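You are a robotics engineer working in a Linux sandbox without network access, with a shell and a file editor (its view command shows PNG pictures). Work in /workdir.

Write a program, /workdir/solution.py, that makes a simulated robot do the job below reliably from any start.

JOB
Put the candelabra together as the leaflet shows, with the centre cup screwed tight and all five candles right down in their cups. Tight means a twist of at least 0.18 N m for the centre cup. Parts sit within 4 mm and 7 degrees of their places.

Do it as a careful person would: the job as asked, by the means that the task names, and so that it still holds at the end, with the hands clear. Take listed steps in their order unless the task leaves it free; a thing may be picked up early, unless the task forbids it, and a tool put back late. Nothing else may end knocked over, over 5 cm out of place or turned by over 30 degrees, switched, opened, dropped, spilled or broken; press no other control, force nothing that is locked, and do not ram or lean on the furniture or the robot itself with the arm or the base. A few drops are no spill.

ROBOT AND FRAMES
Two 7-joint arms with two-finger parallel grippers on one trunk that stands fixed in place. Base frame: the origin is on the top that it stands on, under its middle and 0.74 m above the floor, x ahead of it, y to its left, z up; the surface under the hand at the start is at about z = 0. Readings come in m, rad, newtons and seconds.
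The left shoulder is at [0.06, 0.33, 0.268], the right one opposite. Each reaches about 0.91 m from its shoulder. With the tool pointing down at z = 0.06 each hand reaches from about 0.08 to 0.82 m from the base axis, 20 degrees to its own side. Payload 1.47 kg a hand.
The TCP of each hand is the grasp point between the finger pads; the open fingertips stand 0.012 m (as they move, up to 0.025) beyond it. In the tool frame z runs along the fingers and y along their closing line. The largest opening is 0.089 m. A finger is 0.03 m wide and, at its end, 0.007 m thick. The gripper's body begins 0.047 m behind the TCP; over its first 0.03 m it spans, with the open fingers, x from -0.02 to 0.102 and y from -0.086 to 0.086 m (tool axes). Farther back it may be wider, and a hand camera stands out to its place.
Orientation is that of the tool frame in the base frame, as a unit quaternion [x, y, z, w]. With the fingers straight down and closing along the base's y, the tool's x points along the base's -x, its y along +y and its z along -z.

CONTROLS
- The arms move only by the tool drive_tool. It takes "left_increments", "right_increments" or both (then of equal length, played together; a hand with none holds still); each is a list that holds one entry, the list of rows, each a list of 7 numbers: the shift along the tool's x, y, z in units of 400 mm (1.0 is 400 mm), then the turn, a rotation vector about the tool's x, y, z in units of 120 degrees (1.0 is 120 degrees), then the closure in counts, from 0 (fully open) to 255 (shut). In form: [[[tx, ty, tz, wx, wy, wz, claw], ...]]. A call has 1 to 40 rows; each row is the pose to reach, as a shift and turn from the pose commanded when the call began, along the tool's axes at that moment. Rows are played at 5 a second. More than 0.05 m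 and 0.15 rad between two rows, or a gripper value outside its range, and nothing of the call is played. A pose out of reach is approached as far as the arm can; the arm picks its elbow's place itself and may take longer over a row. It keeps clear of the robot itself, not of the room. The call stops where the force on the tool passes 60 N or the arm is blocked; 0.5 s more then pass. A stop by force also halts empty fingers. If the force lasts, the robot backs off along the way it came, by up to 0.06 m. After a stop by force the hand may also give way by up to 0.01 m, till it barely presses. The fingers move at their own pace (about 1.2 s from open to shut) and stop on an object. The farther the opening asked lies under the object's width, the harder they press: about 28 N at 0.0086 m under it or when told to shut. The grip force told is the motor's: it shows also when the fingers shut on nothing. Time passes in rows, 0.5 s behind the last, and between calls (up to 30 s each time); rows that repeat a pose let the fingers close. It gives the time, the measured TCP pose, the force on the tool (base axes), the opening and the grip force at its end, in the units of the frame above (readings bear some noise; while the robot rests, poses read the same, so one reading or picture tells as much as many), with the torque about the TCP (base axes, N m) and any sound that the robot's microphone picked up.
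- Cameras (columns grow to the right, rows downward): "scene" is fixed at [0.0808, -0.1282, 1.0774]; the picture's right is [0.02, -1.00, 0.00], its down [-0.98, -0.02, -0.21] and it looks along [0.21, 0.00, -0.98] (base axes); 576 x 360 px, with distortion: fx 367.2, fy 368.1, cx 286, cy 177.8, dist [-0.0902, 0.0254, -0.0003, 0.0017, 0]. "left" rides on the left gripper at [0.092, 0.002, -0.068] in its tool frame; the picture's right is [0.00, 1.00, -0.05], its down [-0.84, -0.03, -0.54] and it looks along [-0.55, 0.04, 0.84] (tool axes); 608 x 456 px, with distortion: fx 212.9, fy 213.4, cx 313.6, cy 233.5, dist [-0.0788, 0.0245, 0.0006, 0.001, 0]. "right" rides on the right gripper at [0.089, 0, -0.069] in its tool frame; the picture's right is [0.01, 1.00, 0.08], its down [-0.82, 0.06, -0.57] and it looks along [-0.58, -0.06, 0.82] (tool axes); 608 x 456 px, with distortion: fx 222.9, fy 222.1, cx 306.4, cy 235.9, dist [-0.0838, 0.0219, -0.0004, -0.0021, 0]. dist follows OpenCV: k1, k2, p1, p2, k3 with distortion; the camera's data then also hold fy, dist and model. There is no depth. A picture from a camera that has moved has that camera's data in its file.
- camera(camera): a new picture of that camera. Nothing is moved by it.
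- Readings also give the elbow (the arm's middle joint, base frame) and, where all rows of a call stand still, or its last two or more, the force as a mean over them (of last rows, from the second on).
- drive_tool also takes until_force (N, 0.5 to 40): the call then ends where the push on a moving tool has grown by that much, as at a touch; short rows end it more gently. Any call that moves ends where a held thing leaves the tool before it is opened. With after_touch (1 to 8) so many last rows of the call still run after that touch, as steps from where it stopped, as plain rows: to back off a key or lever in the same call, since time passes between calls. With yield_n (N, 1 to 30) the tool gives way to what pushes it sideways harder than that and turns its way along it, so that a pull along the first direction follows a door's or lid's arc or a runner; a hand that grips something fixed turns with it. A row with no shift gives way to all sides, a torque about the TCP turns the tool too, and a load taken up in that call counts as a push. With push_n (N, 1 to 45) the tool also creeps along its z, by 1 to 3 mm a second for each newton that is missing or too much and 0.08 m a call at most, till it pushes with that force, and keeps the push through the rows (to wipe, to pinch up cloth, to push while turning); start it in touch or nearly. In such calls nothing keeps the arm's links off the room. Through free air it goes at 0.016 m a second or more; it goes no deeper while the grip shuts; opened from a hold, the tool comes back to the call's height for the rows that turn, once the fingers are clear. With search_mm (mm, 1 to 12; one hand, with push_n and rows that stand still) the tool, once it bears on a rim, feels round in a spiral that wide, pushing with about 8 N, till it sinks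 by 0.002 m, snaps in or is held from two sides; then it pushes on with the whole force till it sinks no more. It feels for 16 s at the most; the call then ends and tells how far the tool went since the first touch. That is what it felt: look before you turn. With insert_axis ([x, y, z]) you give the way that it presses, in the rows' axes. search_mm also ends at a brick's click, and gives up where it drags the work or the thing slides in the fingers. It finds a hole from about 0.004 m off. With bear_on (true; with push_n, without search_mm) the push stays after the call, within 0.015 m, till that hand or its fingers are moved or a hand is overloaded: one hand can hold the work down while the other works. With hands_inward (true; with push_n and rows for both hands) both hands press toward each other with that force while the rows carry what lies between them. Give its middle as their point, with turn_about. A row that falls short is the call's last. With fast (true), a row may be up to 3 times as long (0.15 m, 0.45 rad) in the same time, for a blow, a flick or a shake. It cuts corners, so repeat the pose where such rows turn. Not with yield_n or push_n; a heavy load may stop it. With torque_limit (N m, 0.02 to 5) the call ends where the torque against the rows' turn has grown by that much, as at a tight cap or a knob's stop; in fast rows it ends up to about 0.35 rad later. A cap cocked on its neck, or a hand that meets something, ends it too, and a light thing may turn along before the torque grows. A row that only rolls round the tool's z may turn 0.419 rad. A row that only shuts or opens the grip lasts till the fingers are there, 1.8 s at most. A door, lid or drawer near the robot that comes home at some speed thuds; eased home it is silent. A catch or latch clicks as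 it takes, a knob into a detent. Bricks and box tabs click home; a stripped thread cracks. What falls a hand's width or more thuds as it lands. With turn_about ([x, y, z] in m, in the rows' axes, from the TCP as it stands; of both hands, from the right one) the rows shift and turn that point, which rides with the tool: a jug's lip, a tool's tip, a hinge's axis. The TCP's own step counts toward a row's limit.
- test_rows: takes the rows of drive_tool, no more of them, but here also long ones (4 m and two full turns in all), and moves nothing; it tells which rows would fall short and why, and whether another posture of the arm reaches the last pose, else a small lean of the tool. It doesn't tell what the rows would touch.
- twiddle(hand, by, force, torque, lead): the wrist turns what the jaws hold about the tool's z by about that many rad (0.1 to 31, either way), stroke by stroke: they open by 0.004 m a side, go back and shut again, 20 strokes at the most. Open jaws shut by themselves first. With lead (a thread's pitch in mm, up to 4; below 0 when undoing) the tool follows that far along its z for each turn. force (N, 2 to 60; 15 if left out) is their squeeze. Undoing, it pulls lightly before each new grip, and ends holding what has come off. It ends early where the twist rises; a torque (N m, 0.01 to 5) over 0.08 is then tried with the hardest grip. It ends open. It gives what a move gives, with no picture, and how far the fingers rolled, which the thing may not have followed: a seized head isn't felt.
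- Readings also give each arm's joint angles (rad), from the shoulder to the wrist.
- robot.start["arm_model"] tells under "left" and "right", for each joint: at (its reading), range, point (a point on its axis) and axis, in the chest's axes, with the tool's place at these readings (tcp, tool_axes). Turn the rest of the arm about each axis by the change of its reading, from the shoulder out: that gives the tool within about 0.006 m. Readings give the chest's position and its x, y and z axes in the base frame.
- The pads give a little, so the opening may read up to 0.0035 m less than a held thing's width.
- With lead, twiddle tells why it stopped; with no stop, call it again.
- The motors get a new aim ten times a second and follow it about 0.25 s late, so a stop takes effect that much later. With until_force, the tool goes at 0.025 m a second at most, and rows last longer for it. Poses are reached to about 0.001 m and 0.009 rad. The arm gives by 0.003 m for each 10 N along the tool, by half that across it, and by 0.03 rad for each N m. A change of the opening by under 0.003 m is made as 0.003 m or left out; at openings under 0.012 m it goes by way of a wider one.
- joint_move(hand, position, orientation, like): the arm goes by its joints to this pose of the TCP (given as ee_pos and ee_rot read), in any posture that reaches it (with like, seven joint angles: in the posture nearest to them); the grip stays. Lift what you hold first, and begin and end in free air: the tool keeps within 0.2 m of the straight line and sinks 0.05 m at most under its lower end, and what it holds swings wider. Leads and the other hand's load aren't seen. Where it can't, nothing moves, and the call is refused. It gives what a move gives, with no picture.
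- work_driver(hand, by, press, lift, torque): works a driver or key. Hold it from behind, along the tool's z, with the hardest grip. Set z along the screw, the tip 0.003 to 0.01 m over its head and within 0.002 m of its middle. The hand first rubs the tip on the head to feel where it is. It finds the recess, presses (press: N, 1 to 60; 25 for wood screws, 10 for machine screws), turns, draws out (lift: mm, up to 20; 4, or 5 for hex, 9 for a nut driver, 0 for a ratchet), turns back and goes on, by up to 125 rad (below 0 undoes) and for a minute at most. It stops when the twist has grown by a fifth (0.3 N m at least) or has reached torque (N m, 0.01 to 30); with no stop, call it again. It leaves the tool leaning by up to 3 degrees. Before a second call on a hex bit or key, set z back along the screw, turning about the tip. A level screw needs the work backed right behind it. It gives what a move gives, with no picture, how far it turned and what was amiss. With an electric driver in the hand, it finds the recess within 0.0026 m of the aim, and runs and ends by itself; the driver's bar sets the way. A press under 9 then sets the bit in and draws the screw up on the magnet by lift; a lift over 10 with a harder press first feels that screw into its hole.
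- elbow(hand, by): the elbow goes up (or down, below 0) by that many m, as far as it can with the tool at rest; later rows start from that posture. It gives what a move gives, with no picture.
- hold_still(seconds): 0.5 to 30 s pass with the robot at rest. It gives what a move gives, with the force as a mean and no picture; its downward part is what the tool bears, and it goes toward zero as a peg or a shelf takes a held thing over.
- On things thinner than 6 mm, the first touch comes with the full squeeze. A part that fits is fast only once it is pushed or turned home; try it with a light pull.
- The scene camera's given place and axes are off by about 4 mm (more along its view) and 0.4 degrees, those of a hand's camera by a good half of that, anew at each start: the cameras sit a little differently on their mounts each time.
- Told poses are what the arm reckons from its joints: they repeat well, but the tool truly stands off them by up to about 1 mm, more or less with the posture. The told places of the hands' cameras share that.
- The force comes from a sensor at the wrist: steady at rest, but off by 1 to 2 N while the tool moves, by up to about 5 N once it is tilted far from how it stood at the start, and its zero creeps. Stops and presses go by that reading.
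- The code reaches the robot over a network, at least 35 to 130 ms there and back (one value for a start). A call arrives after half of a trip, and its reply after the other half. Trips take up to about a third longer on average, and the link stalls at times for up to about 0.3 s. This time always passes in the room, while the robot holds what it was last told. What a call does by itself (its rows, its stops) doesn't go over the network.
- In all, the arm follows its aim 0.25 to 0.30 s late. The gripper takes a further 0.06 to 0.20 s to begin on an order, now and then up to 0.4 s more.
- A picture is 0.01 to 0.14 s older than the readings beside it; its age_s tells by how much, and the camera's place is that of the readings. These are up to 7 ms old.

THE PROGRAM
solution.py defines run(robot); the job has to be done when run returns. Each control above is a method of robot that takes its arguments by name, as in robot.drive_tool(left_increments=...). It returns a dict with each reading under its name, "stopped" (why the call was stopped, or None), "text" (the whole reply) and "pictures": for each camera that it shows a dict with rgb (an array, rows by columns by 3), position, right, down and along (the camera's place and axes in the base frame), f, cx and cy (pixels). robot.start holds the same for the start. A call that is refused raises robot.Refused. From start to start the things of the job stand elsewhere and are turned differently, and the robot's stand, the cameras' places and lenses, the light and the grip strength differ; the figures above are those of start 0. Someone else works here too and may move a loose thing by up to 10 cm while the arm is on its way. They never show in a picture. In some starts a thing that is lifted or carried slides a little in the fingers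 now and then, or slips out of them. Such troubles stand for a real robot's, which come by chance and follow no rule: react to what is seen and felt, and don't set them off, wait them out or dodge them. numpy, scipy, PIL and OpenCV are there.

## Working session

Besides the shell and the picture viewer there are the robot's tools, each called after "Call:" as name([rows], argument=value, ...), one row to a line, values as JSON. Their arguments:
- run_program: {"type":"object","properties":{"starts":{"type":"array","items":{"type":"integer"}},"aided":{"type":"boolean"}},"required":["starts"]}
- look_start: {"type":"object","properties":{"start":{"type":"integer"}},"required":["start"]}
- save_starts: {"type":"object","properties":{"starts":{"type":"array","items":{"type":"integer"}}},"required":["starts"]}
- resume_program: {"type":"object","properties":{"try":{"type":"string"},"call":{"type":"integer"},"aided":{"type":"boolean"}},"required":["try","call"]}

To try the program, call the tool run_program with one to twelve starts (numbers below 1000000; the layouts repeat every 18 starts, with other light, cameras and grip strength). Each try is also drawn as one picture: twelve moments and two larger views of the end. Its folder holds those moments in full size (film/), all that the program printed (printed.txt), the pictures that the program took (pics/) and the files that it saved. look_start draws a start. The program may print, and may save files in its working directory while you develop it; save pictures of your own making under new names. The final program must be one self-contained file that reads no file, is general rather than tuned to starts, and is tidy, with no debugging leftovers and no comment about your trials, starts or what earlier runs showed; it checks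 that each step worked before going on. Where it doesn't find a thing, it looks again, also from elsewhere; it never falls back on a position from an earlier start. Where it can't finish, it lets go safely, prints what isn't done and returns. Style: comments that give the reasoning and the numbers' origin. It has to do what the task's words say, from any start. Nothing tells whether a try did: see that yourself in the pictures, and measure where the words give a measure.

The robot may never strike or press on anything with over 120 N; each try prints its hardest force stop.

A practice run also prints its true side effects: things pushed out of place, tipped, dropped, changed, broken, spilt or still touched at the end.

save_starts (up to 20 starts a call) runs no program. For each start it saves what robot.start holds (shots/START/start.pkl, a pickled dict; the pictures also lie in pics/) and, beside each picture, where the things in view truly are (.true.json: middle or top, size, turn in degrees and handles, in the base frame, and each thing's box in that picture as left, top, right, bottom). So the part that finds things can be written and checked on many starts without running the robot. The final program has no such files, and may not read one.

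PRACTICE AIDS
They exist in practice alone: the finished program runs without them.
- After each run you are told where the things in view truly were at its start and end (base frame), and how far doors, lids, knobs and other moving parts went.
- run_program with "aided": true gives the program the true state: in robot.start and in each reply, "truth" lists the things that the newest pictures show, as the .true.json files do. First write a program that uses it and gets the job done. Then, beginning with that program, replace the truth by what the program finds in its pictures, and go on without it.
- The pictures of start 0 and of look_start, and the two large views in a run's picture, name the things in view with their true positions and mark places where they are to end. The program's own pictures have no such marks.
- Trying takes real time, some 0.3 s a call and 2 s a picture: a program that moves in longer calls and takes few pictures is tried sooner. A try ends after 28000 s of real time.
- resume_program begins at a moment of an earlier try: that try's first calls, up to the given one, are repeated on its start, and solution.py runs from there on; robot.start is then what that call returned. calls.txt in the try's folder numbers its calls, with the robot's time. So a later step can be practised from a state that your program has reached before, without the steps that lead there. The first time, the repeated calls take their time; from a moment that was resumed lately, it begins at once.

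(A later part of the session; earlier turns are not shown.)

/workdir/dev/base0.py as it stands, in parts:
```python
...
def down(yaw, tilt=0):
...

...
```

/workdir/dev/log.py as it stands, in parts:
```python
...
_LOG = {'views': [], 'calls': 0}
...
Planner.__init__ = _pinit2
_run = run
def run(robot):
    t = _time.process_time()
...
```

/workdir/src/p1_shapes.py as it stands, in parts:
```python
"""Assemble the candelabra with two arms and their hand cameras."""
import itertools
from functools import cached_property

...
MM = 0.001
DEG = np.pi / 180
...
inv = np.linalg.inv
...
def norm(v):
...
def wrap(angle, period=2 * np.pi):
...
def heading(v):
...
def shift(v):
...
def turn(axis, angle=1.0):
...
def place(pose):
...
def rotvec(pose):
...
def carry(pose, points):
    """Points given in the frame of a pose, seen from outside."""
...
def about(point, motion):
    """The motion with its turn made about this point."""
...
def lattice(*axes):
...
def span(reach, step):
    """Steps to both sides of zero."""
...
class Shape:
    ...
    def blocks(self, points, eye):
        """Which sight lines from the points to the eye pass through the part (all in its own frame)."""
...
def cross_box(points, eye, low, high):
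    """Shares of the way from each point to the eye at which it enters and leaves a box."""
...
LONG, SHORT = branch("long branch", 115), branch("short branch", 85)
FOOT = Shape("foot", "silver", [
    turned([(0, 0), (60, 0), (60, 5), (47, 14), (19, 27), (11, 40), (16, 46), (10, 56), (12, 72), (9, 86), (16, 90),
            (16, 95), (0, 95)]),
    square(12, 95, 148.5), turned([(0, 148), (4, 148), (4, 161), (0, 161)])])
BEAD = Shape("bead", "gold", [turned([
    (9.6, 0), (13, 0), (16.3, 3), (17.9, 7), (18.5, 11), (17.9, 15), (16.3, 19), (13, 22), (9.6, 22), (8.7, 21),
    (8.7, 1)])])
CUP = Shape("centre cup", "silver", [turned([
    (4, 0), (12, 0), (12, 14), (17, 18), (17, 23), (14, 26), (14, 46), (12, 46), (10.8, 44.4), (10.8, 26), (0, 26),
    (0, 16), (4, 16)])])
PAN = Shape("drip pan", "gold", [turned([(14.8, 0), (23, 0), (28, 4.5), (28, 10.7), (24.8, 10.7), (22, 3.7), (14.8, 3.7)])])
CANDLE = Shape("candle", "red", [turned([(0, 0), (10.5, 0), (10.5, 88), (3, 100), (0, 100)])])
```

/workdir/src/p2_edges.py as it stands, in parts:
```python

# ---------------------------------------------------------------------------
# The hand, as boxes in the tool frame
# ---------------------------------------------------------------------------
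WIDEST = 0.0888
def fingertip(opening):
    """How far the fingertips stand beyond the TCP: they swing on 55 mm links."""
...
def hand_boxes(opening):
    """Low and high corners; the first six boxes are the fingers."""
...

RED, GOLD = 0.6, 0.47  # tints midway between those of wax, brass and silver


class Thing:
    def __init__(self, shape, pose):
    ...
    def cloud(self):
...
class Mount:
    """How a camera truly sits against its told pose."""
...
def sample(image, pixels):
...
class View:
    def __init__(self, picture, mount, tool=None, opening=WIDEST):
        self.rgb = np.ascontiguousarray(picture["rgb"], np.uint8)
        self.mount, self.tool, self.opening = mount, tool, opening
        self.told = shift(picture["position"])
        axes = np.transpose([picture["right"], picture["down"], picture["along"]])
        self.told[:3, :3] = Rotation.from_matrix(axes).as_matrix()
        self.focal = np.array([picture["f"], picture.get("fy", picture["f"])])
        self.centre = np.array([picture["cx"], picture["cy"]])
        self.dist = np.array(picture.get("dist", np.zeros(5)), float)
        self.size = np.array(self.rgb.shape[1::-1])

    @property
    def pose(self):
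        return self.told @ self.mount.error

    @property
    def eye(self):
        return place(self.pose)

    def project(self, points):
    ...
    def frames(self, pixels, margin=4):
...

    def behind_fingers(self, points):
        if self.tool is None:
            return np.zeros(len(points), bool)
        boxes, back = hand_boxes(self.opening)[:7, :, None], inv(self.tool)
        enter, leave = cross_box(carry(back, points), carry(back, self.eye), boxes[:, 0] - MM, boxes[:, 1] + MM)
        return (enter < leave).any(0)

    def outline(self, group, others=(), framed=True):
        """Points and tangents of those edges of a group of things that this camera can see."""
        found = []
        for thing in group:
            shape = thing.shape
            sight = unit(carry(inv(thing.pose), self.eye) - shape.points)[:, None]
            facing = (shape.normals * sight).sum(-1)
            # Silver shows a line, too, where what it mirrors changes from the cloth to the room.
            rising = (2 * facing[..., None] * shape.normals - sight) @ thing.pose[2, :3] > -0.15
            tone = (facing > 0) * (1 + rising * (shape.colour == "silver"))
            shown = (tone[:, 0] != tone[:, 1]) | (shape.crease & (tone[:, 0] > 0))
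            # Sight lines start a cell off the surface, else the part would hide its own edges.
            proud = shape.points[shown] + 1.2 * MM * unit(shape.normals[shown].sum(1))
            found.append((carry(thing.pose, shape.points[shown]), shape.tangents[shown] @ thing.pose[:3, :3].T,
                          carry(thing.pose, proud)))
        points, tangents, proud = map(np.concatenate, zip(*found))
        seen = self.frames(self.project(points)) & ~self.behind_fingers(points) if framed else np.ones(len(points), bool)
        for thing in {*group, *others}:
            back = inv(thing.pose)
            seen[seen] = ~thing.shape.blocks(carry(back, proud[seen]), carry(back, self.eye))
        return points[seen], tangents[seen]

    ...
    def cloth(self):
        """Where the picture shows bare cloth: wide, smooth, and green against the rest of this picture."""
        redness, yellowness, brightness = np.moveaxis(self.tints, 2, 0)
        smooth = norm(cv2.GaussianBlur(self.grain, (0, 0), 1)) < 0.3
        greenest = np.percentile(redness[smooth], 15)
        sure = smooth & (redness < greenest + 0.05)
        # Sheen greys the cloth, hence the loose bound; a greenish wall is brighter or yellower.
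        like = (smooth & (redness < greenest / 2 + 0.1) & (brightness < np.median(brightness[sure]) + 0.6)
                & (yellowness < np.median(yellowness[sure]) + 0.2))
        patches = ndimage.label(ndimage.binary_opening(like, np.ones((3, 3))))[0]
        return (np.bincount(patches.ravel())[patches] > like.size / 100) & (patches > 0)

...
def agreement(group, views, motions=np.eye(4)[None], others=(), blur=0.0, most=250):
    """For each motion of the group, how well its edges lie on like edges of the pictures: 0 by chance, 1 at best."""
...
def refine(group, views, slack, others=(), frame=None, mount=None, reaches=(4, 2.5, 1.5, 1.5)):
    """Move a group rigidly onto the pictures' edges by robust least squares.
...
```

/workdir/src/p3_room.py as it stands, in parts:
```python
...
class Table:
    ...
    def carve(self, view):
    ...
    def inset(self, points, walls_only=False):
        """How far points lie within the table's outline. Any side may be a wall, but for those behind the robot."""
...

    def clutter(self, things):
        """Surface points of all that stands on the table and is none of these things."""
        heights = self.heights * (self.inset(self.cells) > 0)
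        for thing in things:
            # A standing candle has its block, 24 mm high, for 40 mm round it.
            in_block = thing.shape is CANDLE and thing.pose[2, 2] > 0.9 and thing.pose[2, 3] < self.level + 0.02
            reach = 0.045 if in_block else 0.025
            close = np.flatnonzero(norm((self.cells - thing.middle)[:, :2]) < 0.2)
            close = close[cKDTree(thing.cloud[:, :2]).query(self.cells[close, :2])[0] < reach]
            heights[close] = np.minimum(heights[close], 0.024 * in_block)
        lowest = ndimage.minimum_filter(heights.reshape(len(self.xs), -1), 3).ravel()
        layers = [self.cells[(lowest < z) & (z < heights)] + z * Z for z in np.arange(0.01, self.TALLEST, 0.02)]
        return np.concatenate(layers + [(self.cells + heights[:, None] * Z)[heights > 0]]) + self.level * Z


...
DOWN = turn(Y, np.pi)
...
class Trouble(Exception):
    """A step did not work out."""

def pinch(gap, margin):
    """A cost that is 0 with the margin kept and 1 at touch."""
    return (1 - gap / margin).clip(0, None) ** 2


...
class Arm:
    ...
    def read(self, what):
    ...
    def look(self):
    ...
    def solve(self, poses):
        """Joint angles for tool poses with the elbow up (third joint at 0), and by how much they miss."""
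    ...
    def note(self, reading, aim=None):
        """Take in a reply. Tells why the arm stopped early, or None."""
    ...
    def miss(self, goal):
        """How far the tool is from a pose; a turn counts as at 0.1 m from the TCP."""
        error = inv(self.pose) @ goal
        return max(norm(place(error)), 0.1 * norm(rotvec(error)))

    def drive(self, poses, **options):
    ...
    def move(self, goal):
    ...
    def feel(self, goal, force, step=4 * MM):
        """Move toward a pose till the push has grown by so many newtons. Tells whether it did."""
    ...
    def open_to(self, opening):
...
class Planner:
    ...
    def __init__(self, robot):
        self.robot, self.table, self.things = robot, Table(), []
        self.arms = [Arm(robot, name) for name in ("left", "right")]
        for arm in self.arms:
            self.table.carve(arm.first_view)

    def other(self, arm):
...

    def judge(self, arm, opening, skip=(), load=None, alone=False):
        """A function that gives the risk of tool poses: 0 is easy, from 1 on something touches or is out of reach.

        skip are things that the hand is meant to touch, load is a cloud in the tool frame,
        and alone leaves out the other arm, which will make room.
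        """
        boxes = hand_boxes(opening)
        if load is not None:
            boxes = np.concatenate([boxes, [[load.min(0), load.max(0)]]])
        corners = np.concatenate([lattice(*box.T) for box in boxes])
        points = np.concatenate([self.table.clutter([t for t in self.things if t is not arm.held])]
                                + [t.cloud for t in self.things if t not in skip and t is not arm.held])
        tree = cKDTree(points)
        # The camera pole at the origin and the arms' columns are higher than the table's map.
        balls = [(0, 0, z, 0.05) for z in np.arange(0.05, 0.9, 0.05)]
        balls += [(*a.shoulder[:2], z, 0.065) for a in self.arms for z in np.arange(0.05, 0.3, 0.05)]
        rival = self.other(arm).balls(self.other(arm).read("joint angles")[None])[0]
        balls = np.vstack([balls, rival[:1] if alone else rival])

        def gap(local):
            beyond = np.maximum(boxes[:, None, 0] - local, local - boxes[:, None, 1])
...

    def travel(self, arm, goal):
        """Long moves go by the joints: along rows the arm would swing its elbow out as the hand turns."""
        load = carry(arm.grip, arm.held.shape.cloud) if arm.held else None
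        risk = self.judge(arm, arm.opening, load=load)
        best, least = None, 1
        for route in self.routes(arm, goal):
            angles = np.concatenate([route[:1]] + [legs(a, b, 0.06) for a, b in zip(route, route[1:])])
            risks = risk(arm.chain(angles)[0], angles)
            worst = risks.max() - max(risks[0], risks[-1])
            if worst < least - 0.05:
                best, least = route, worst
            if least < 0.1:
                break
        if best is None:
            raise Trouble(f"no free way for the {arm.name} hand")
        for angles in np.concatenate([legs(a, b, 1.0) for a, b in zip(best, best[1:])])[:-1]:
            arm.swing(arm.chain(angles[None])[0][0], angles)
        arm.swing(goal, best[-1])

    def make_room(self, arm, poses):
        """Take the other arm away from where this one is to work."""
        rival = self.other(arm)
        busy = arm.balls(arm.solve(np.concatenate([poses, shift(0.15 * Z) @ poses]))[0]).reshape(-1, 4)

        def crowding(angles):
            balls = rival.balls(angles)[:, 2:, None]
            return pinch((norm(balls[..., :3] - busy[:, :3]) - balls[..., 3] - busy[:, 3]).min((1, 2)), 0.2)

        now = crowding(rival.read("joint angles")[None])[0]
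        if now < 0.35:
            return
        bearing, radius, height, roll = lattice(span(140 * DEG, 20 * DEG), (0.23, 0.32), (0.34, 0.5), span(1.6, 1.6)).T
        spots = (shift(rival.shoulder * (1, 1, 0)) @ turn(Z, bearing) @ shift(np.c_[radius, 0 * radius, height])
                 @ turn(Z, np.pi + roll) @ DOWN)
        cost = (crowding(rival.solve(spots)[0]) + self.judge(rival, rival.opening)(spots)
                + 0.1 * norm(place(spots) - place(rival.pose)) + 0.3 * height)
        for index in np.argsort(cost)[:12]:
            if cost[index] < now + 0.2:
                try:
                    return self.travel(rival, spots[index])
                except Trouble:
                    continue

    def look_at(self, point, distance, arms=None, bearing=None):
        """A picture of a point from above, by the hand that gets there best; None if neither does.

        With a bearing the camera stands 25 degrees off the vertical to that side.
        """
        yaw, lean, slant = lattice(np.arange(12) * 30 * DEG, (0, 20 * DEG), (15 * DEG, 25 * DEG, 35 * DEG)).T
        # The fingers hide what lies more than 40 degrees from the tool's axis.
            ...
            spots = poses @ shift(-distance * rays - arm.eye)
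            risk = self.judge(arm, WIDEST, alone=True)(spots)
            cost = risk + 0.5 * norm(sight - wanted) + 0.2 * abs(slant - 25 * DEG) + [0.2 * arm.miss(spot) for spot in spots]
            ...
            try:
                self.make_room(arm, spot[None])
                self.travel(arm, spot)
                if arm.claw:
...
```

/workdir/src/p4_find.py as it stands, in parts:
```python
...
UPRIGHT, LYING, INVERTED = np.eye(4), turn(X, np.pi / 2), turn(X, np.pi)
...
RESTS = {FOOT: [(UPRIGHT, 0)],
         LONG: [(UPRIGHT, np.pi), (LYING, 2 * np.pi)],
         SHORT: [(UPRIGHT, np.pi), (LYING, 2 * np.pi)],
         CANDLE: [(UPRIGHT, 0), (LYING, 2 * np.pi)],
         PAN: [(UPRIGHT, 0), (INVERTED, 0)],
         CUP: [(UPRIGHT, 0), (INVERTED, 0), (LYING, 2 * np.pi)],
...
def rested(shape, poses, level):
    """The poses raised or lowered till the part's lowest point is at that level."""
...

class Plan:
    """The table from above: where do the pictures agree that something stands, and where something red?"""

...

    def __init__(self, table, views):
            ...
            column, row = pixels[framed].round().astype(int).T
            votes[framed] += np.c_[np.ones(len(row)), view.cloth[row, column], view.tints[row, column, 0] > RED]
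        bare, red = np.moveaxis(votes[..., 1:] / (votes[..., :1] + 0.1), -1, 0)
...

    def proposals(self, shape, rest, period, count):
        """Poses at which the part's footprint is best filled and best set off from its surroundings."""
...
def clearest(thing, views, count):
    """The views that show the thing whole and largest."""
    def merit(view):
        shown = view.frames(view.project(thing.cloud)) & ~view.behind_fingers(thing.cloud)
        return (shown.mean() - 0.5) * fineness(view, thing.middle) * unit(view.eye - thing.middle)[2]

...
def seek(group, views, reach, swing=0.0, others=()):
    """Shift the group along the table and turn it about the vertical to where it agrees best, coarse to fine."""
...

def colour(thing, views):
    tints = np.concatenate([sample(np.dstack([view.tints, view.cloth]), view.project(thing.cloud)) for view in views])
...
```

View /workdir/view/a.png

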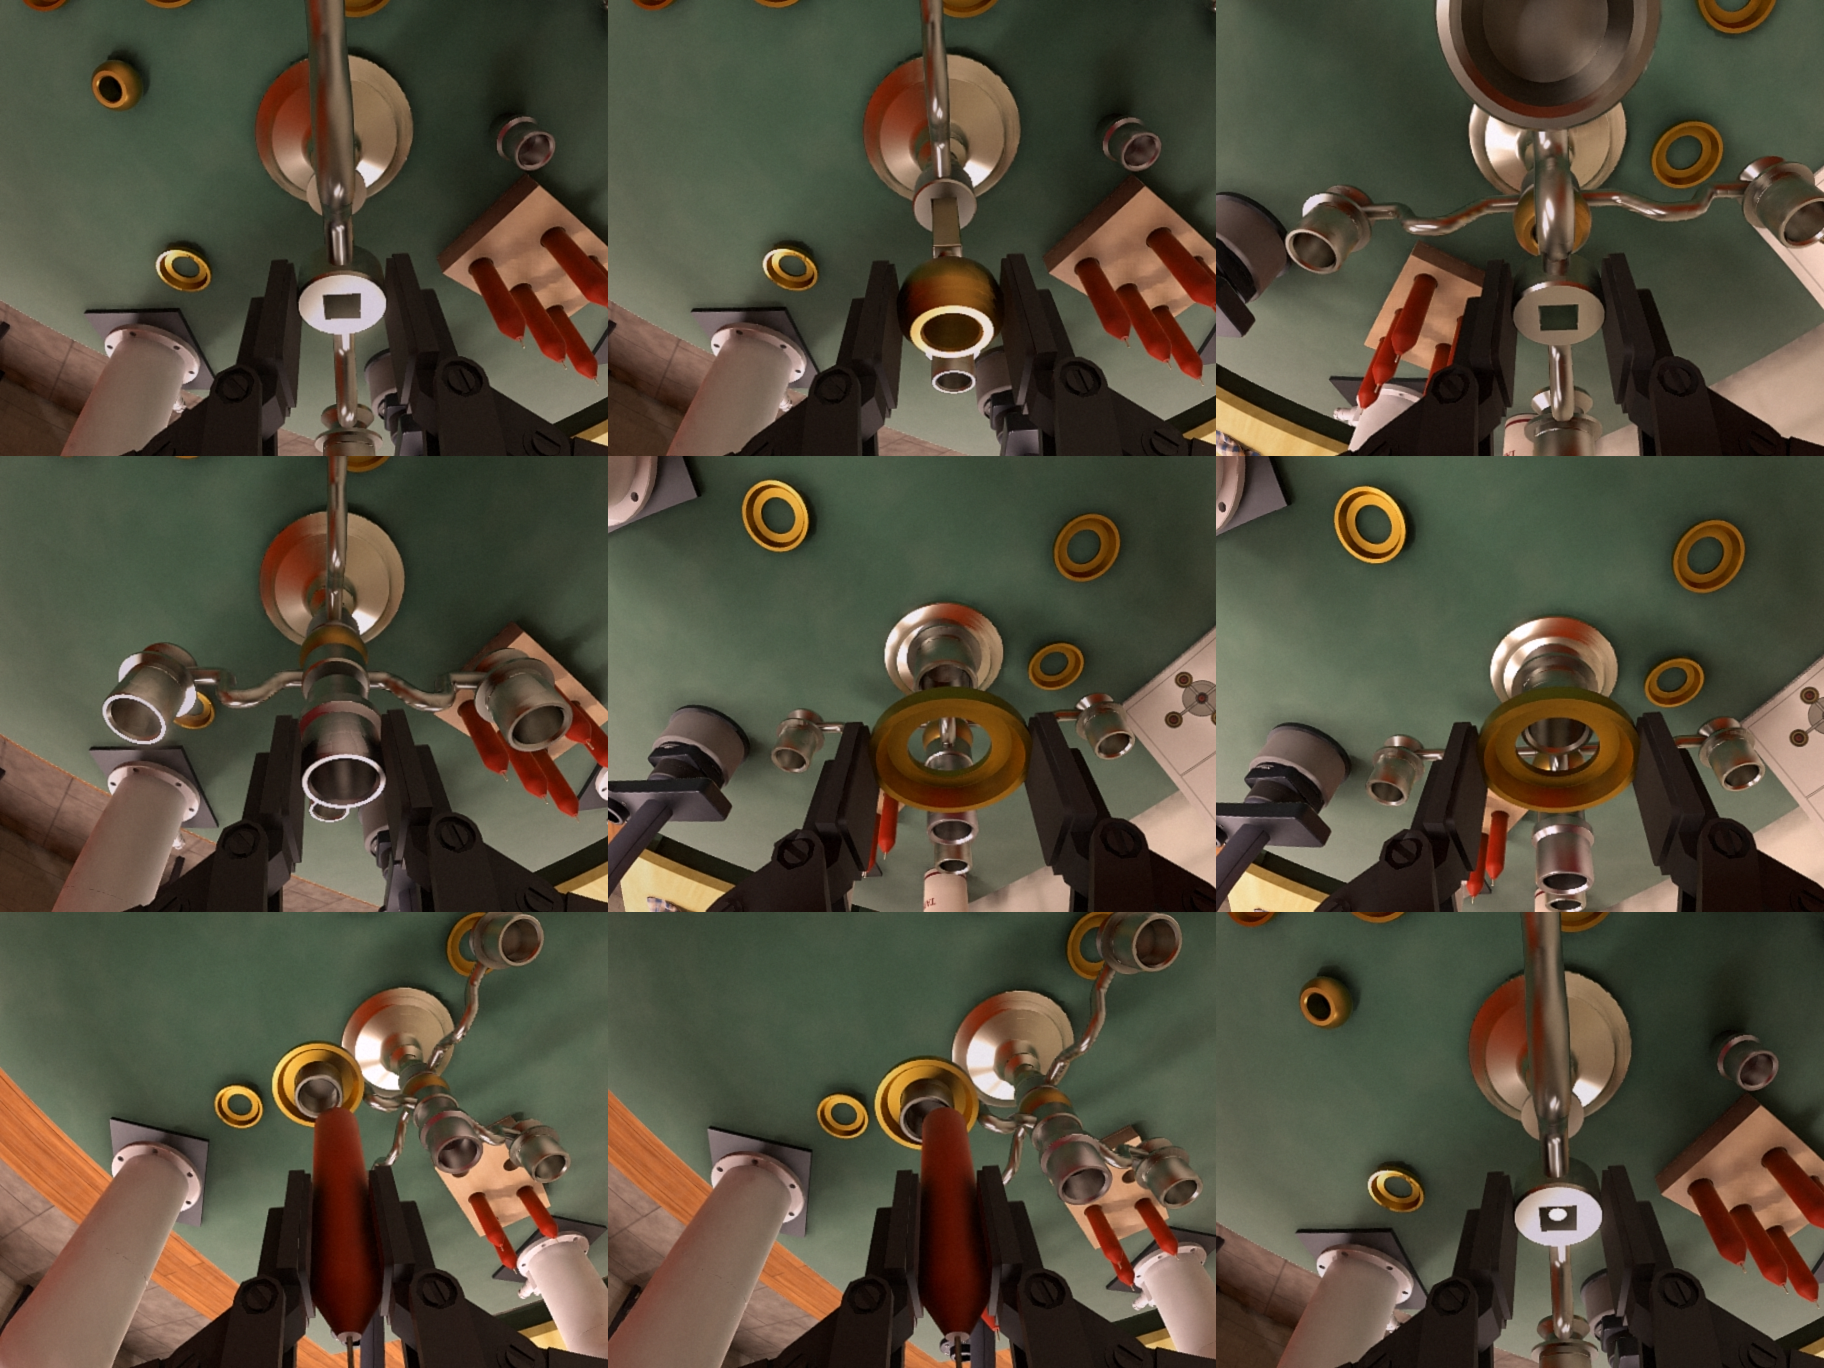

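```bash
cd /workdir && python3 - <<'E'
s=open('/workdir/src/p1_shapes.py').read()
s=s.replace("import itertools\n","import copy\nimport itertools\n")
open('/workdir/src/p1_shapes.py','w').write(s)

s=open('/workdir/src/p2_edges.py').read()
s=s.replace('''        self.size = np.array(self.rgb.shape[1::-1])
''','''        self.size = np.array(self.rgb.shape[1::-1])
        self.focus, self.scope = np.zeros(3), np.inf

    def near(self, point, reach):
        """The same picture, in which only the edges near a point count."""
        view = copy.copy(self)
        view.focus, view.scope = point, reach
        return view
''')
s=s.replace("def outline(self, group, others=(), framed=True):","def outline(self, group, others=()):")
old=s[s.index("        seen = self.frames(self.project(points))"):s.index("        return points[seen], tangents[seen]")]
s=s.replace(old,'''        seen = self.shows(points) & (norm(points - self.focus) < self.scope)
        for thing in {*group, *others}:
            back = inv(thing.pose)
            seen[seen] = ~thing.shape.blocks(carry(back, proud[seen]), carry(back, self.eye))
''')
old=s[s.index("    def behind_fingers"):s.index("    def outline")]
s=s.replace(old,'''    def shows(self, points):
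        """Which points are in a hand's picture and not behind its fingers."""
        boxes, back = hand_boxes(self.opening)[:7, :, None], inv(self.tool)
        enter, leave = cross_box(carry(back, points), carry(back, self.eye), boxes[:, 0] - MM, boxes[:, 1] + MM)
        return self.frames(self.project(points)) & (enter >= leave).all(0)

''')
s=s.replace("greenest = np.percentile(redness[smooth], 15)","greenest = np.percentile(redness[smooth], 10)")
s=s.replace("RED, GOLD = 0.6, 0.47  # tints midway between those of wax, brass and silver\n\n\n","")
open('/workdir/src/p2_edges.py','w').write(s)

s=open('/workdir/src/p3_room.py').read()
old=s[s.index("    def clutter(self, things):"):s.index("# ---------------------------------------------------------------------------\n# The arms")]
s=s.replace(old,'''    def claim(self, thing):
        """Take a recognised part off the map; from now on its own shape stands for it."""
        # A standing candle has its block, 24 mm high, for up to 45 mm round it.
        in_block = thing.shape is CANDLE and thing.pose[2, 2] > 0.9
        close = np.flatnonzero(norm((self.cells - thing.middle)[:, :2]) < 0.2)
        close = close[cKDTree(thing.cloud[:, :2]).query(self.cells[close, :2])[0] < (0.045 if in_block else 0.025)]
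        self.heights[close] = np.minimum(self.heights[close], 0.024 * in_block)

    def clutter(self):
        """Surface points of all that the map holds."""
        heights = self.heights * (self.inset(self.cells) > 0)
        lowest = ndimage.minimum_filter(heights.reshape(len(self.xs), -1), 3).ravel()
        layers = [self.cells[(lowest < z) & (z < heights)] + z * Z for z in np.arange(0.01, self.TALLEST, 0.02)]
        return np.concatenate(layers + [(self.cells + heights[:, None] * Z)[heights > 0]]) + self.level * Z


''')
s=s.replace('''        for arm in self.arms:
            self.table.carve(arm.first_view)
''','''        for view in [View(robot.start["pictures"]["scene"], Mount())] + [arm.first_view for arm in self.arms]:
            self.table.carve(view)
''')
old=s[s.index("    def judge("):s.index("        tree = cKDTree(points)")]
s=s.replace(old,'''    def obstacles(self, skip=()):
        return np.concatenate([self.table.clutter()] + [thing.cloud for thing in self.things if thing not in skip])

    def judge(self, arm, opening, points, alone=False):
        """A function that gives the risk of tool poses: 0 is easy, from 1 on something touches or is out of reach.

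        points are the obstacles on the table; alone leaves out the other arm, which will make room.
        """
        boxes = hand_boxes(opening)
        if arm.held:
            load = carry(arm.grip, arm.held.shape.cloud)
            boxes = np.concatenate([boxes, [[load.min(0), load.max(0)]]])
        corners = np.concatenate([lattice(*box.T) for box in boxes])
''')
old=s[s.index("    def travel("):s.index("        best, least = None, 1")]
s=s.replace(old,'''    def travel(self, arm, goal, yielding=False):
        """Long moves go by the joints: along rows the arm would swing its elbow out as the hand turns."""
        if not yielding:
            self.make_room(arm, goal)
        risk = self.judge(arm, arm.opening, self.obstacles([arm.held]))
''')
old=s[s.index("    def make_room("):s.index("    def look_at(")]
s=s.replace(old,'''    def make_room(self, arm, goal):
        """Take the other arm away from this one's way to a goal."""
        rival, ends = self.other(arm), np.array([arm.pose, goal])
        ways = [np.linspace(*arm.solve(shift(rise * Z) @ ends)[0], 6) for rise in (0, 0.15)]
        busy = arm.balls(np.concatenate(ways)).reshape(-1, 4)

        def crowding(angles):
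            balls = rival.balls(angles)[:, 2:, None]
            return pinch((norm(balls[..., :3] - busy[:, :3]) - balls[..., 3] - busy[:, 3]).min((1, 2)), 0.25)

        now = crowding(rival.read("joint angles")[None])[0]
        if now > 0.2:
            self.park(rival, crowding, now)

    def park(self, arm, crowding, worst):
        """Draw an arm in, high up by its shoulder, where that is less in the way than worst."""
        bearing, radius, height, roll = lattice(span(140 * DEG, 20 * DEG), (0.23, 0.32), (0.34, 0.5), span(1.6, 1.6)).T
        spots = (shift(arm.shoulder * (1, 1, 0)) @ turn(Z, bearing) @ shift(np.c_[radius, 0 * radius, height])
                 @ turn(Z, np.pi + roll) @ DOWN)
        crowded, risk = crowding(arm.solve(spots)[0]), self.judge(arm, arm.opening, self.obstacles())(spots)
        cost = crowded + risk + 0.3 * height + [0.1 * arm.miss(spot) for spot in spots]
        for index in np.argsort(cost)[:12]:
            if risk[index] < 0.7 and crowded[index] < worst - 0.05:
                with contextlib.suppress(Trouble):
                    return self.travel(arm, spots[index], yielding=True)

''')
s=s.replace("self.judge(arm, WIDEST, alone=True)(spots)","self.judge(arm, WIDEST, self.obstacles(), alone=True)(spots)")
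s=s.replace("                self.make_room(arm, spot[None])\n","")
open('/workdir/src/p3_room.py','w').write(s)
s=open('/workdir/src/p1_shapes.py').read()
s=s.replace("import copy\n","import contextlib\nimport copy\n")
open('/workdir/src/p1_shapes.py','w').write(s)

s=open('/workdir/src/p4_find.py').read()
s=s.replace("view.tints[row, column, 0] > RED]","is_red(view.tints[row, column])]")
s=s.replace('''        shown = view.frames(view.project(thing.cloud)) & ~view.behind_fingers(thing.cloud)
        return (shown.mean() - 0.5)''','''        return (view.shows(thing.cloud).mean() - 0.5)''')
s=s.replace("class Plan:",'''def is_red(tints):
    """Wax gives about 0.7 here, brass and silver less than 0.2."""
    return tints[..., 0] - 0.4 * tints[..., 1] > 0.42


def colour(thing, views):
    spots = np.concatenate([sample(np.dstack([view.tints, view.cloth]), view.project(thing.cloud)) for view in views])
    if spots[:, 3].mean() > 0.7:
        return "green"
    tints = np.median(spots[spots[:, 3] < 0.8], 0)
    return "red" if is_red(tints) else "gold" if tints[1] > 0.5 else "silver"  # brass gives about 0.8, silver 0.3


class Plan:''')
s=s[:s.rindex("def colour(thing, views):")]
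s+='''def track(group, views, others, reach, swing=0.0):
    """Fit things that rest on the table anew, near where they were. Tells how well they agree then."""
    seek(group, views, reach, swing, others)
    refine(group, views, [2 * MM, 2 * MM, 0, 0, 0, min(swing, 3 * DEG)], others, reaches=(2.5, 1.5))
    return agreement(group, views, others=others)[0]


def overlap(thing, others):
    """Whether a thing would stand within one of the others."""
    tree = cKDTree(thing.cloud)
    return any(norm(other.middle - thing.middle) < 0.015 or (tree.query(other.cloud)[0] < 3 * MM).sum() > 12
               for other in others if other is not thing)


def candidates(shape, plan, views, others):
    """Things of this shape that the pictures may show, with their agreement, the likeliest first."""
    found = []
    for rest, period in RESTS[shape]:
        for pose in plan.proposals(shape, rest, period, 4 if shape.radius > 0.08 else 20):
            thing = Thing(shape, pose)
            shown = clearest(thing, views, 4)
            if shown and not overlap(thing, others) and colour(thing, shown) == shape.colour:
                seek([thing], shown, 0.012, 0.016 / shape.radius if period else 0)
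                # From afar a pan looks the same either way up; upright is the likelier.
                found.append((agreement([thing], shown)[0] - 0.15 * (rest is INVERTED), thing))
    return sorted(found, key=lambda pair: -pair[0])
'''
open('/workdir/src/p4_find.py','w').write(s)
E
cat > src/p5_job.py <<'E'


# ---------------------------------------------------------------------------
# Looking round
# ---------------------------------------------------------------------------

KIT = {LONG: 1, SHORT: 1, PAN: 4, BEAD: 1, CANDLE: 5, CUP: 1}
# The least agreement at which a part counts as seen: well over half of what it gives in its true place.
SEEN = {FOOT: 0.3, LONG: 0.3, SHORT: 0.3, PAN: 0.5, BEAD: 0.42, CANDLE: 0.4, CUP: 0.28}
STUD_TOP = 0.161


def upright(thing):
    return thing.pose[2, 2] > 0.9


def round_from_above(thing):
    return thing.shape not in (LONG, SHORT) and abs(thing.pose[2, 2]) > 0.9


class Lookout(Planner):
    """Finds the parts and keeps their places up to date."""

    def __init__(self, robot):
        super().__init__(robot)
        self.foot, self.built = None, []  # built: the foot and all that is on it

    def survey(self, again=0):
        """Pictures of the whole table; each time again they are taken from other places."""
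        views = []
        for arm in self.arms[::-1]:
            side = np.sign(arm.shoulder[1])
            for row, y in enumerate((0.09, 0.29, 0.5)):
                for x in (0.58, 0.38, 0.18)[::(-1) ** row]:
                    point = np.array([x, side * y, self.table.level])
                    if self.table.inset(point) > 0:
                        bearing = again * 2.1 if again else None
                        views.append(self.look_at(point, 0.4, [arm], bearing) or self.look_at(point, 0.45, None, bearing))
        return [view for view in views if view]

    def circle(self, point, distance, count, arms=None):
        """Pictures of a point from all round."""
        views = (self.look_at(point, distance, arms, bearing) for bearing in np.arange(count) * 2 * np.pi / count)
        return [view for view in views if view]

    def identify(self, thing):
        """Tell from close by how a small part lies, and how well it agrees then."""
        views = self.circle(thing.middle, 0.2, 3)
        best = (0, thing.pose)
        for rest, period in RESTS[thing.shape] if views else ():
            for yaw in np.arange(0, period or 1, np.pi / 3):
                pose = shift(thing.middle) @ turn(Z, yaw) @ rest @ shift(-thing.shape.middle)
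                guess = Thing(thing.shape, rested(thing.shape, pose, self.table.level))
                score = track([guess], views, [t for t in self.things if t is not thing], 0.015, np.pi / 6 * bool(period))
                best = max(best, (score, guess.pose), key=lambda pair: pair[0])
        score, thing.pose = best
        return score

    def find(self, wanted, views):
        """Those parts of the wanted shapes that the pictures show; they join the known things."""
        plan, found = Plan(self.table, views), []
        for shape in dict.fromkeys(wanted):
            count, doubts = wanted.count(shape), 0
            for score, thing in candidates(shape, plan, views, self.things):
                if count == 0 or doubts == 3 or score < SEEN[shape] / 2:
                    break
                if overlap(thing, self.things):
                    continue
                self.things.append(thing)
                if shape is CUP or shape.radius < 0.08 and (score < SEEN[shape] or not upright(thing)):
                    score = self.identify(thing)
                if score < SEEN[shape] or overlap(thing, self.things):
                    self.things.remove(thing)
                    doubts += 1
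                    continue
                self.table.claim(thing)
                found.append(thing)
                count -= 1
        return found

    def calibrate(self, arm, touch):
        """Learn how a hand's camera sits, from pictures all round the foot. A touch on its stud gives the table's level."""
        foot = self.foot
        for _ in range(3):
            views = self.circle(carry(foot.pose, 0.11 * Z), 0.22, 4, [arm])
            if len(views) < 2:
                return
            seek([foot], views, 0.012)
            post = [view.near(carry(foot.pose, 0.122 * Z), 0.03) for view in views]
            for _ in range(2):
                refine([foot], views, [5 * MM, 5 * MM, 5 * MM * touch, 0, 0, 2 * DEG], mount=arm.mount, reaches=(5, 3, 2, 1.5))
                turns = about(foot.middle, turn(Z, span(45 * DEG, DEG)))
                foot.pose = turns[np.argmax([agreement([Thing(FOOT, t @ foot.pose)], post)[0] for t in turns[::3]]) * 3] @ foot.pose
            if min(agreement([foot], [view])[0] for view in views) > SEEN[FOOT]:
                break
            arm.mount.error = np.eye(4)
            self.find_again(foot)
        else:
            raise Trouble("the foot can't be made out clearly")
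        if touch:
            over = shift(carry(foot.pose, (STUD_TOP + fingertip(0)) * Z)) @ turn(Z, heading(arm.pose[:3, 1]) - np.pi / 2) @ DOWN
            self.travel(arm, shift(0.02 * Z) @ over)
            arm.open_to(0)
            if arm.feel(shift(-0.008 * Z) @ over, 2, step=MM):
                self.table.level = place(arm.pose)[2] - fingertip(0) - STUD_TOP
            else:
                self.table.level = foot.pose[2, 3]
            arm.move(shift(0.03 * Z) @ over)
            foot.pose = rested(FOOT, foot.pose, self.table.level)
        refine([foot], views, [2 * MM, 2 * MM, 0, 0, 0, 2 * DEG], mount=arm.mount)

    def find_again(self, thing):
        """Search for a thing that isn't where it was: first close by, then all over the table."""
        group = self.built if thing is self.foot else [thing]
        # While it is sought, it stays among the obstacles.
        last = thing.middle * (1, 1, 0) + self.table.level * Z
        for attempt in range(3):
            views = self.survey(attempt - 1) if attempt else self.circle(last, 0.42, 4)
            self.things = [t for t in self.things if t not in group]
            found = self.find([thing.shape], views)
            self.things = [t for t in self.things if t not in found] + group
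            if found and thing is self.foot:
                motion = shift(place(found[0].pose) - place(thing.pose))
                for part in group:
                    part.pose = motion @ part.pose
                track(group, clearest(thing, views, 4), self.things, 0.006, np.pi / 2 * (len(group) > 1))
                return
            if found:
                thing.pose = found[0].pose
                return
        raise Hopeless(f"the {thing.shape.name} is nowhere to be seen")

    def take_stock(self):
        views = [arm.first_view for arm in self.arms]
        self.table.level = -0.005  # midway in the range that the robot's stand allows
        for again in range(3):
            views = self.survey(again) + views * (again == 0)
            if not self.foot:
                self.built = self.find([FOOT], views)
                if not self.built:
                    continue
                self.foot = self.built[0]
                for arm in sorted(self.arms, key=lambda arm: norm(arm.shoulder - self.foot.middle)):
                    self.calibrate(arm, touch=not any((a.mount.error != np.eye(4)).any() for a in self.arms))
            self.find(self.missing(), views)
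            if not self.missing():
                return
        raise Hopeless("not found: " + ", ".join(shape.name for shape in [FOOT] * (not self.foot) + self.missing()))

    def missing(self):
        return [shape for shape, count in KIT.items() for _ in range(count - sum(t.shape is shape for t in self.things))]

    def sight_stand(self, views):
        """Bring the place of the foot and all on it up to date. Tells whether it is still about there."""
        before = [thing.pose for thing in self.built]
        if track(self.built, views, self.things, 0.012, 6 * DEG * (len(self.built) > 1)) < SEEN[FOOT]:
            for thing, pose in zip(self.built, before):
                thing.pose = pose
            return False
        for thing in self.built:
            if thing.shape in (LONG, SHORT):  # each has 3 degrees of play on the post
                riders = [t for t in self.built if t.shape in (PAN, CANDLE) and abs(carry(inv(thing.pose), t.middle)[0]) > 0.05]
                refine([thing] + riders, views, [0, 0, 0, 0, 0, 2 * DEG], self.things, reaches=(6, 3, 1.5))
        return True


# ---------------------------------------------------------------------------
# Handling the parts
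# ---------------------------------------------------------------------------

# Width between the pads, and the height on the part down to which the fingers reach:
# just clear of the table, of the cup's collar, and of the candles next door.
HOLDS = {LONG: (0.032, 0.003), SHORT: (0.032, 0.003), BEAD: (0.037, 0.003), PAN: (0.055, 0.002),
         CUP: (0.0285, 0.028), CANDLE: (0.021, 0.058)}
PLAY = 0.02  # the jaws open that much wider than the part
# Slants of the tool against a part's axis: to carry it upright, to stand it up, and to carry it lying.
CARRYING, RIGHTING, LAYING = (np.array(angles) * DEG for angles in ((0, 12, -12, 22, -22, 30, -30), (-33, 55, 62), (90, -90)))
STRAIGHT = CARRYING[:1]
HOVER = 0.06


def grasp(shape, slant):
    """The tool's pose in the part's frame. The pads, 30 mm wide, reach 15 mm past the part's axis."""
    width, floor = HOLDS[shape]
    tool, ahead = turn(Y, slant) @ DOWN, -1 if slant > 0 else 1
    corners = carry(tool, lattice((-0.015, 0.015), [0], [fingertip(width)]))
    return shift([ahead * (0.015 - (ahead * corners[:, 0]).max()), 0, floor - corners[:, 2].min()]) @ tool


class Seat:
    """Where a part belongs on another, and how far above that place it comes free."""

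    def __init__(self, part, base, offset, depth):
        self.part, self.base, self.offset, self.depth = part, base, offset, depth

    @property
    def pose(self):
        return self.base.pose @ self.offset


class Handler(Lookout):
    """Chooses hand and grasp, picks parts up and sets them down."""

    def tools(self, shape, poses, slant):
        """Tool poses that hold a part at these poses, raised if the fingers would graze the table."""
        tools = poses @ grasp(shape, slant)
        lowest = carry(tools, lattice((-0.016, 0.016), [0], [fingertip(HOLDS[shape][0])]))[..., 2].min(-1)
        return shift((self.table.level + 0.002 - lowest).clip(0, None)[..., None] * Z) @ tools

    def efforts(self, thing, poses, slants, points=None):
        """For each hand, slant and pose of a thing: the least risk of holding it there, and that pose turned to suit."""
        shape = thing.shape
        points = self.obstacles([thing]) if points is None else points
        turned = poses[:, None] @ turn(Z, np.arange(0, 360, 180 if shape in (LONG, SHORT) else 22.5) * DEG)
        costs = np.zeros((2, len(slants), *turned.shape[:2]))
        for (a, arm), (s, slant) in itertools.product(enumerate(self.arms), enumerate(slants)):
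            risk = self.judge(arm, HOLDS[shape][0] + PLAY, points, alone=True)
            tools = self.tools(shape, turned.reshape(-1, 4, 4), slant)
            cost = 9.0 * ((abs(tools[:, 2, 1]) > 0.15) | (tools[:, 2, 2] > -0.4))  # the jaws close level, from above
            for way in (0 * Z, -HOVER * tools[:, :3, 2], 2 * HOVER * Z):
                left = cost < 2
                if left.any():
                    cost[left] = np.maximum(cost[left], risk((shift(way) @ tools)[left]))
            # Of equally safe grasps, take an upright one near the hand, at an easy distance from the shoulder.
            cost += 0.5 * (1 + tools[:, 2, 2]) ** 0.5 * (slants is CARRYING) + 0.1 * arm.miss(tools)
            cost += 0.3 * abs(norm((place(tools) - arm.shoulder)[:, :2]) - 0.4) + self.doubt * self.chance.random(len(cost))
            costs[a, s] = cost.reshape(len(poses), -1)
        return costs.min(-1), turned[np.arange(len(poses)), costs.argmin(-1)]

    def spots(self, thing, rest):
        """Poses at which a part could be set down, away from the branches and best where both hands reach."""
        shape = thing.shape
        points = lattice(np.arange(0.1, 0.7, 0.04), span(0.68, 0.04), [0])
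        room = cKDTree(self.obstacles([thing])[:, :2]).query(points[:, :2])[0] - shape.radius
        free = (room > 0.015) & (self.table.inset(points) > 0.12) & (norm((points - self.foot.middle)[:, :2]) > 0.19)
        points = points[free][np.argsort((norm(points - 0.3 * X) - 2 * room.clip(0, 0.05))[free])[:16]]
        if len(points) == 0:
            raise Trouble("no room on the table")
        yaws = np.arange(1 if rest is UPRIGHT and shape not in (LONG, SHORT) else 8) * 45 * DEG
        return rested(shape, (shift(points)[:, None] @ turn(Z, yaws) @ rest @ shift(-shape.middle)).reshape(-1, 4, 4), self.table.level)

    def plan(self, seat, aside=False):
        """The next move of a part toward its seat: hand, slant, the part's pose now and at the goal, and if that is the seat."""
        part, here = seat.part, seat.part.pose[None]
        points = self.obstacles([part])
        fitting, seated = self.efforts(part, seat.pose[None], STRAIGHT, points[norm((points - place(seat.pose))[:, :2]) > 0.021])
        moves = []

        def consider(slants, goals, onward, known=None):
            taking, turned = self.efforts(part, here, slants)
            leaving, goals = known or self.efforts(part, goals, slants)
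            total = taking + leaving + onward + 9 * (np.maximum(taking, leaving) > 1.3)
            a, s, g = np.unravel_index(total.argmin(), total.shape)
            moves.append((total.min(), self.arms[a], slants[s], turned[a, s, 0], goals[a, s, g], bool(known)))

        if upright(part) and not aside:
            consider(STRAIGHT, None, 0, (fitting, seated))
        if not moves or moves[0][0] > 0.7:
            # By way of the table, where a hand can take it afresh. Each such stop counts as a risk of 0.4.
            spots = self.spots(part, UPRIGHT)
            onward = (self.efforts(part, spots, STRAIGHT)[0] + fitting).min((0, 1))
            consider(CARRYING if upright(part) else RIGHTING, spots, onward + 0.4)
        if not upright(part) and moves[0][0] > 1.4:
            spots = self.spots(part, LYING)
            consider(LAYING, spots, self.efforts(part, spots, RIGHTING)[0].min((0, 1)) + onward.min() + 0.9)
        cost, *move = min(moves, key=lambda move: move[0])
        if cost > 9:
            raise Trouble(f"neither hand gets at the {part.shape.name}")
        return move

    def check_hold(self, arm):
        """The pads give, so the opening may read up to 3.5 mm under the part's width."""
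        if not -5 * MM < arm.opening - HOLDS[arm.held.shape][0] < 3 * MM:
            raise Trouble(f"the {arm.held.shape.name} is not in the {arm.name} hand as it should be")

    def pick(self, arm, thing, slant):
        shape = thing.shape
        arm.open_to(HOLDS[shape][0] + PLAY)
        for _ in range(3):
            self.travel(arm, self.tools(shape, thing.pose, slant) @ shift(-HOVER * Z))
            before = thing.pose
            if track([thing], [arm.look()], self.things, 0.015, 0 if round_from_above(thing) else 0.01 / shape.radius) < SEEN[shape]:
                thing.pose = before
                self.strays.add(thing)
                raise Trouble(f"the {shape.name} is not where it was")
            if norm(carry(before, shape.cloud) - thing.cloud).max() < 6 * MM:
                break
        tool = self.tools(shape, thing.pose, slant)
        if arm.feel(tool, 5) or arm.miss(tool) > 3 * MM:
            raise Trouble(f"the {arm.name} hand met something on its way to the {shape.name}")
        arm.open_to(0)
        arm.held, arm.grip = thing, inv(arm.pose) @ thing.pose
        arm.grip[1, 3] = 0  # the jaws centre it
        self.check_hold(arm)
        arm.move(shift(HOVER * Z) @ arm.aim)
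        self.check_hold(arm)

    def let_go(self, arm):
        thing, arm.held = arm.held, None
        arm.open_to(HOLDS[thing.shape][0] + PLAY)
        arm.move(arm.aim @ shift(-0.07 * Z))

    def set_down(self, arm, goal):
        thing, tool = arm.held, goal @ inv(arm.grip)
        self.travel(arm, shift(0.03 * Z) @ tool)
        self.check_hold(arm)
        arm.feel(shift(-2 * MM * Z) @ tool, 3, step=1.5 * MM)
        self.let_go(arm)
        thing.pose = goal


# ---------------------------------------------------------------------------
# The job
# ---------------------------------------------------------------------------

TIGHT = 0.28  # N m: half as much again as is asked for, as the reading is good to some 0.03


class Job(Handler):
    def __init__(self, robot):
        super().__init__(robot)
        self.strays = set()  # things that are not where they were last seen
        self.seats, self.tight = [], False
        self.doubt, self.chance = 0.0, np.random.default_rng(0)

    def lay_out(self):
        """The seats in the leaflet's order. Candles go from low to high; of like parts, those by the foot go first."""
        nearest = sorted(self.things, key=lambda thing: norm(thing.middle - self.foot.middle))
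        (long,), (short,), pans, (bead,), candles, (cup,) = ([t for t in nearest if t.shape is shape] for shape in KIT)
        stack = ((long, 0.095, 0), (bead, 0.111, 0), (short, 0.133, np.pi / 2), (cup, 0.149, 0))
        seats = [Seat(part, self.foot, shift(z * Z) @ turn(Z, yaw), STUD_TOP - z) for part, z, yaw in stack]
        sockets = [(long, -0.115), (long, 0.115), (short, -0.085), (short, 0.085)]
        for parts, z in ((pans, 0.0178), (candles, 0.022)):
            seats += [Seat(part, base, shift([x, 0, z]), 0.042 - z) for part, (base, x) in zip(parts, sockets)]
        return seats + [Seat(candles[4], cup, shift(0.026 * Z), 0.02)]

    def rehearse(self):
        """For each seat, the risk of picking its part up once all the earlier ones are in place, and the seat's pose."""
        before, results = [seat.part.pose for seat in self.seats], []
        for seat in self.seats:
            slants = CARRYING if upright(seat.part) else LAYING
            results.append((self.efforts(seat.part, seat.part.pose[None], slants)[0].min(), seat.pose))
            seat.part.pose = seat.pose
        for seat, pose in zip(self.seats, before):
            seat.part.pose = pose
        return results

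    def clear_space(self):
        """Choose the way of the long branch, and move aside what the branches would overhang."""
        options = []
        for _ in range(2):
            self.foot.pose = self.foot.pose @ turn(Z, np.pi / 2)
            options.append((self.rehearse(), self.foot.pose))
        results, self.foot.pose = min(options, key=lambda option: sum(min(risk, 1) for risk, _ in option[0]))
        for seat, (risk, pose) in zip(self.seats, results):
            slants = CARRYING if upright(seat.part) else LAYING
            if risk > self.efforts(seat.part, seat.part.pose[None], slants)[0].min() + 0.4:
                self.persist(self.advance, Seat(seat.part, self.foot, inv(self.foot.pose) @ pose, seat.depth), True)

    def persist(self, step, *arguments):
        """Repeat a step till it reports success, putting things right after each mishap."""
        self.doubt, last = 0.0, None
        for _ in range(10):
            try:
                while self.strays:
                    self.find_again(min(self.strays, key=lambda thing: thing is not self.foot))
                    self.strays.remove(min(self.strays, key=lambda thing: thing is not self.foot))
                if step(*arguments):
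                    return
            except Trouble as trouble:
                last = trouble
                self.free_hands()
                self.doubt += 0.1  # so that another grasp gets its turn
        raise Hopeless(str(last))

    def free_hands(self):
        """Set down what is held, and back the hands away."""
        for arm in self.arms:
            thing = arm.held
            with contextlib.suppress(Trouble):
                if place(arm.pose)[2] < 0.25:
                    arm.move(shift(HOVER * Z) @ arm.pose if thing else arm.pose @ shift(-HOVER * Z))
            if thing and arm.opening < HOLDS[thing.shape][0] / 2:
                arm.held = None
                thing.pose = rested(thing.shape, thing.pose, self.table.level)
                self.strays.add(thing)
            elif thing:
                self.set_down(arm, self.origin)

    def advance(self, seat, aside=False):
        """Bring a part one move nearer to its seat. Tells whether it is there (or aside, if that is asked)."""
        part = seat.part
        arm, slant, part.pose, goal, final = self.plan(seat, aside)
        spin = inv(seat.pose) @ goal
        self.origin = part.pose
        self.pick(arm, part, slant)
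        if not final:
            self.set_down(arm, goal)
            return aside
        self.insert(arm, seat, spin)
        if part.shape is CUP:
            self.screw(arm)
        self.let_go(arm)
        rise = self.gauge(seat, [arm.look()])
        if rise is None:
            self.strays.add(part)
        if rise is None or rise > 2.5 * MM:
            raise Trouble(f"the {part.shape.name} does not sit in its place")
        self.built.append(part)
        return True

    def gauge(self, seat, views):
        """How far above its seat a part is seen; None if it isn't there at all."""
        part = seat.part
        self.sight_stand(views)
        yaw = heading((inv(seat.pose) @ part.pose)[:3, 0])
        part.pose = seat.pose @ turn(Z, yaw)
        rise, yaw = lattice(np.arange(-3 * MM, seat.depth + 4 * MM, MM), span(3 * DEG * (part.shape in (LONG, SHORT)), 0.75 * DEG)).T
        motions = shift(rise[:, None] * Z) @ about(part.middle, turn(Z, yaw))
        part.pose = motions[agreement([part], views, motions, self.things, blur=0.8).argmax()] @ part.pose
        refine([part], views, [0.1 * MM, 0.1 * MM, MM, 0, 0, 0], self.things, reaches=(2, 1.5))
        if agreement([part], views, others=self.things)[0] < 0.25:
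            return None
        rise = (place(part.pose) - place(seat.pose))[2]
        if rise < 2.5 * MM:
            part.pose[:3, 3] = place(seat.pose)
        return rise

    def sight_held(self, arm, view):
        """Measure how the part sits between the pads, where it may have slid or swivelled."""
        thing, tool = arm.held, arm.pose
        pivot = carry(tool, 0.015 * Z)
        x, z, pitch, yaw = lattice(span(6 * MM, 1.5 * MM), np.arange(-3, 13, 1.5) * MM, span(8 * DEG, 4 * DEG),
                                   span(6 * DEG * (thing.shape in (LONG, SHORT)), 2 * DEG)).T
        frame = shift(pivot - place(tool)) @ tool
        motions = frame @ shift(np.c_[x, 0 * x, z]) @ turn(Y, pitch) @ turn(Z, yaw) @ inv(frame)
        slid = Thing(thing.shape, motions[agreement([thing], [view], motions, blur=1.5).argmax()] @ thing.pose)
        swivel = 3 * DEG * (thing.shape in (LONG, SHORT))
        refine([thing], [view], [MM, MM, 0, DEG, 2 * DEG, swivel], frame=frame)
        refine([slid], [view], [MM, MM, MM, DEG, 2 * DEG, swivel], frame=frame)
        if agreement([slid], [view])[0] > agreement([thing], [view])[0] + 0.04:
            thing.pose = slid.pose
        arm.grip = inv(tool) @ thing.pose

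    def insert(self, arm, seat, spin):
        part = arm.held
        for _ in range(3):
            # From straight above, the part hides its seat.
            above = shift((seat.depth + 0.045) * Z) @ seat.pose @ spin @ grasp(part.shape, 0)
            views = []
            for side in (-1, 1):
                self.travel(arm, above @ shift(0.03 * side * Y))
                self.check_hold(arm)
                views.append(arm.look())
            self.sight_held(arm, views[1])
            for view in views:
                view.load = Thing(part.shape, view.tool @ arm.grip)
            self.things.remove(part)
            there = self.sight_stand(views)
            mouth = carry(seat.pose, seat.depth * Z)
            copies = [Thing(thing.shape, thing.pose) for thing in self.built]
            refine(copies, [view.near(mouth, 0.025) for view in views], [MM, MM, MM, 0, 0, 0], reaches=(3, 2, 1.5))
            self.things.append(part)
            if not there:
                self.strays.add(self.foot)
                raise Trouble("the foot is not where it was")
            target = shift(place(copies[0].pose) - place(self.foot.pose)) @ seat.pose @ spin
            home = target @ inv(arm.grip)
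            self.travel(arm, shift((seat.depth + 0.02) * Z) @ home)
            if self.lower(arm, seat, home):
                return
            arm.move(shift((place(above) - place(arm.pose))[2] * Z) @ arm.pose)
        raise Trouble(f"the {part.shape.name} does not go on")

    def lower(self, arm, seat, home):
        """Lower the held part onto its seat, feeling round wherever it rests on a rim. Tells whether it got down."""
        shape = arm.held.shape
        rest = 5.3 * MM * (shape is CUP)  # the cup drops only till its thread begins
        for _ in range(3):
            arm.feel(shift((rest - 3 * MM - (place(arm.pose) - place(home))[2]) * Z) @ arm.aim, 3, step=1.5 * MM)
            self.check_hold(arm)
            if (place(arm.pose) - place(home))[2] < rest + 2.5 * MM:
                return True
            arm.drive(np.array([arm.aim] * 2), push_n=6, search_mm=3, insert_axis=(-arm.aim[2, :3]).tolist())
            arm.aim = arm.pose
            if (place(arm.pose) - place(home))[2] < rest + 2.5 * MM:
                return True
        return False

    def screw(self, arm):
        """Run the cup down with the fingertips' light grip, then tighten it by the wrist's torque reading."""
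        cup, arm.held = arm.held, None
        arm.open_to(HOLDS[CUP][0] + 0.01)
        centred = shift(place(self.foot.pose) * (1, 1, 0) + place(arm.pose) * Z) @ turn(Z, heading(arm.pose[:3, 1]) - np.pi / 2) @ DOWN
        arm.move(centred)
        # The stud is an M8, of 1.25 mm pitch, and takes a good four turns.
        if not any(arm.note(self.robot.twiddle(hand=arm.name, by=4 * np.pi, force=15, lead=1.25, torque=0.08)) for _ in range(4)):
            raise Trouble("the centre cup turns without end")
        idle = arm.read("moment")[2]
        arm.open_to(0)
        for _ in range(15):
            arm.drive(np.array([arm.aim @ turn(Z, 4 * DEG)] * 3))
            if arm.read("moment")[2] - idle > TIGHT:
                self.tight = True
                break
        arm.held, arm.grip = cup, inv(arm.pose) @ cup.pose

    def work(self):
        self.take_stock()
        self.seats = self.lay_out()
        self.clear_space()
        for seat in self.seats:
            self.persist(self.advance, seat)


def run(robot):
    job = Job(robot)
    try:
        job.work()
    except (Trouble, Hopeless) as trouble:
        print("Not done:", trouble)
    for arm in job.arms:
        job.park(arm, lambda angles: np.zeros(len(angles)), 1)
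E
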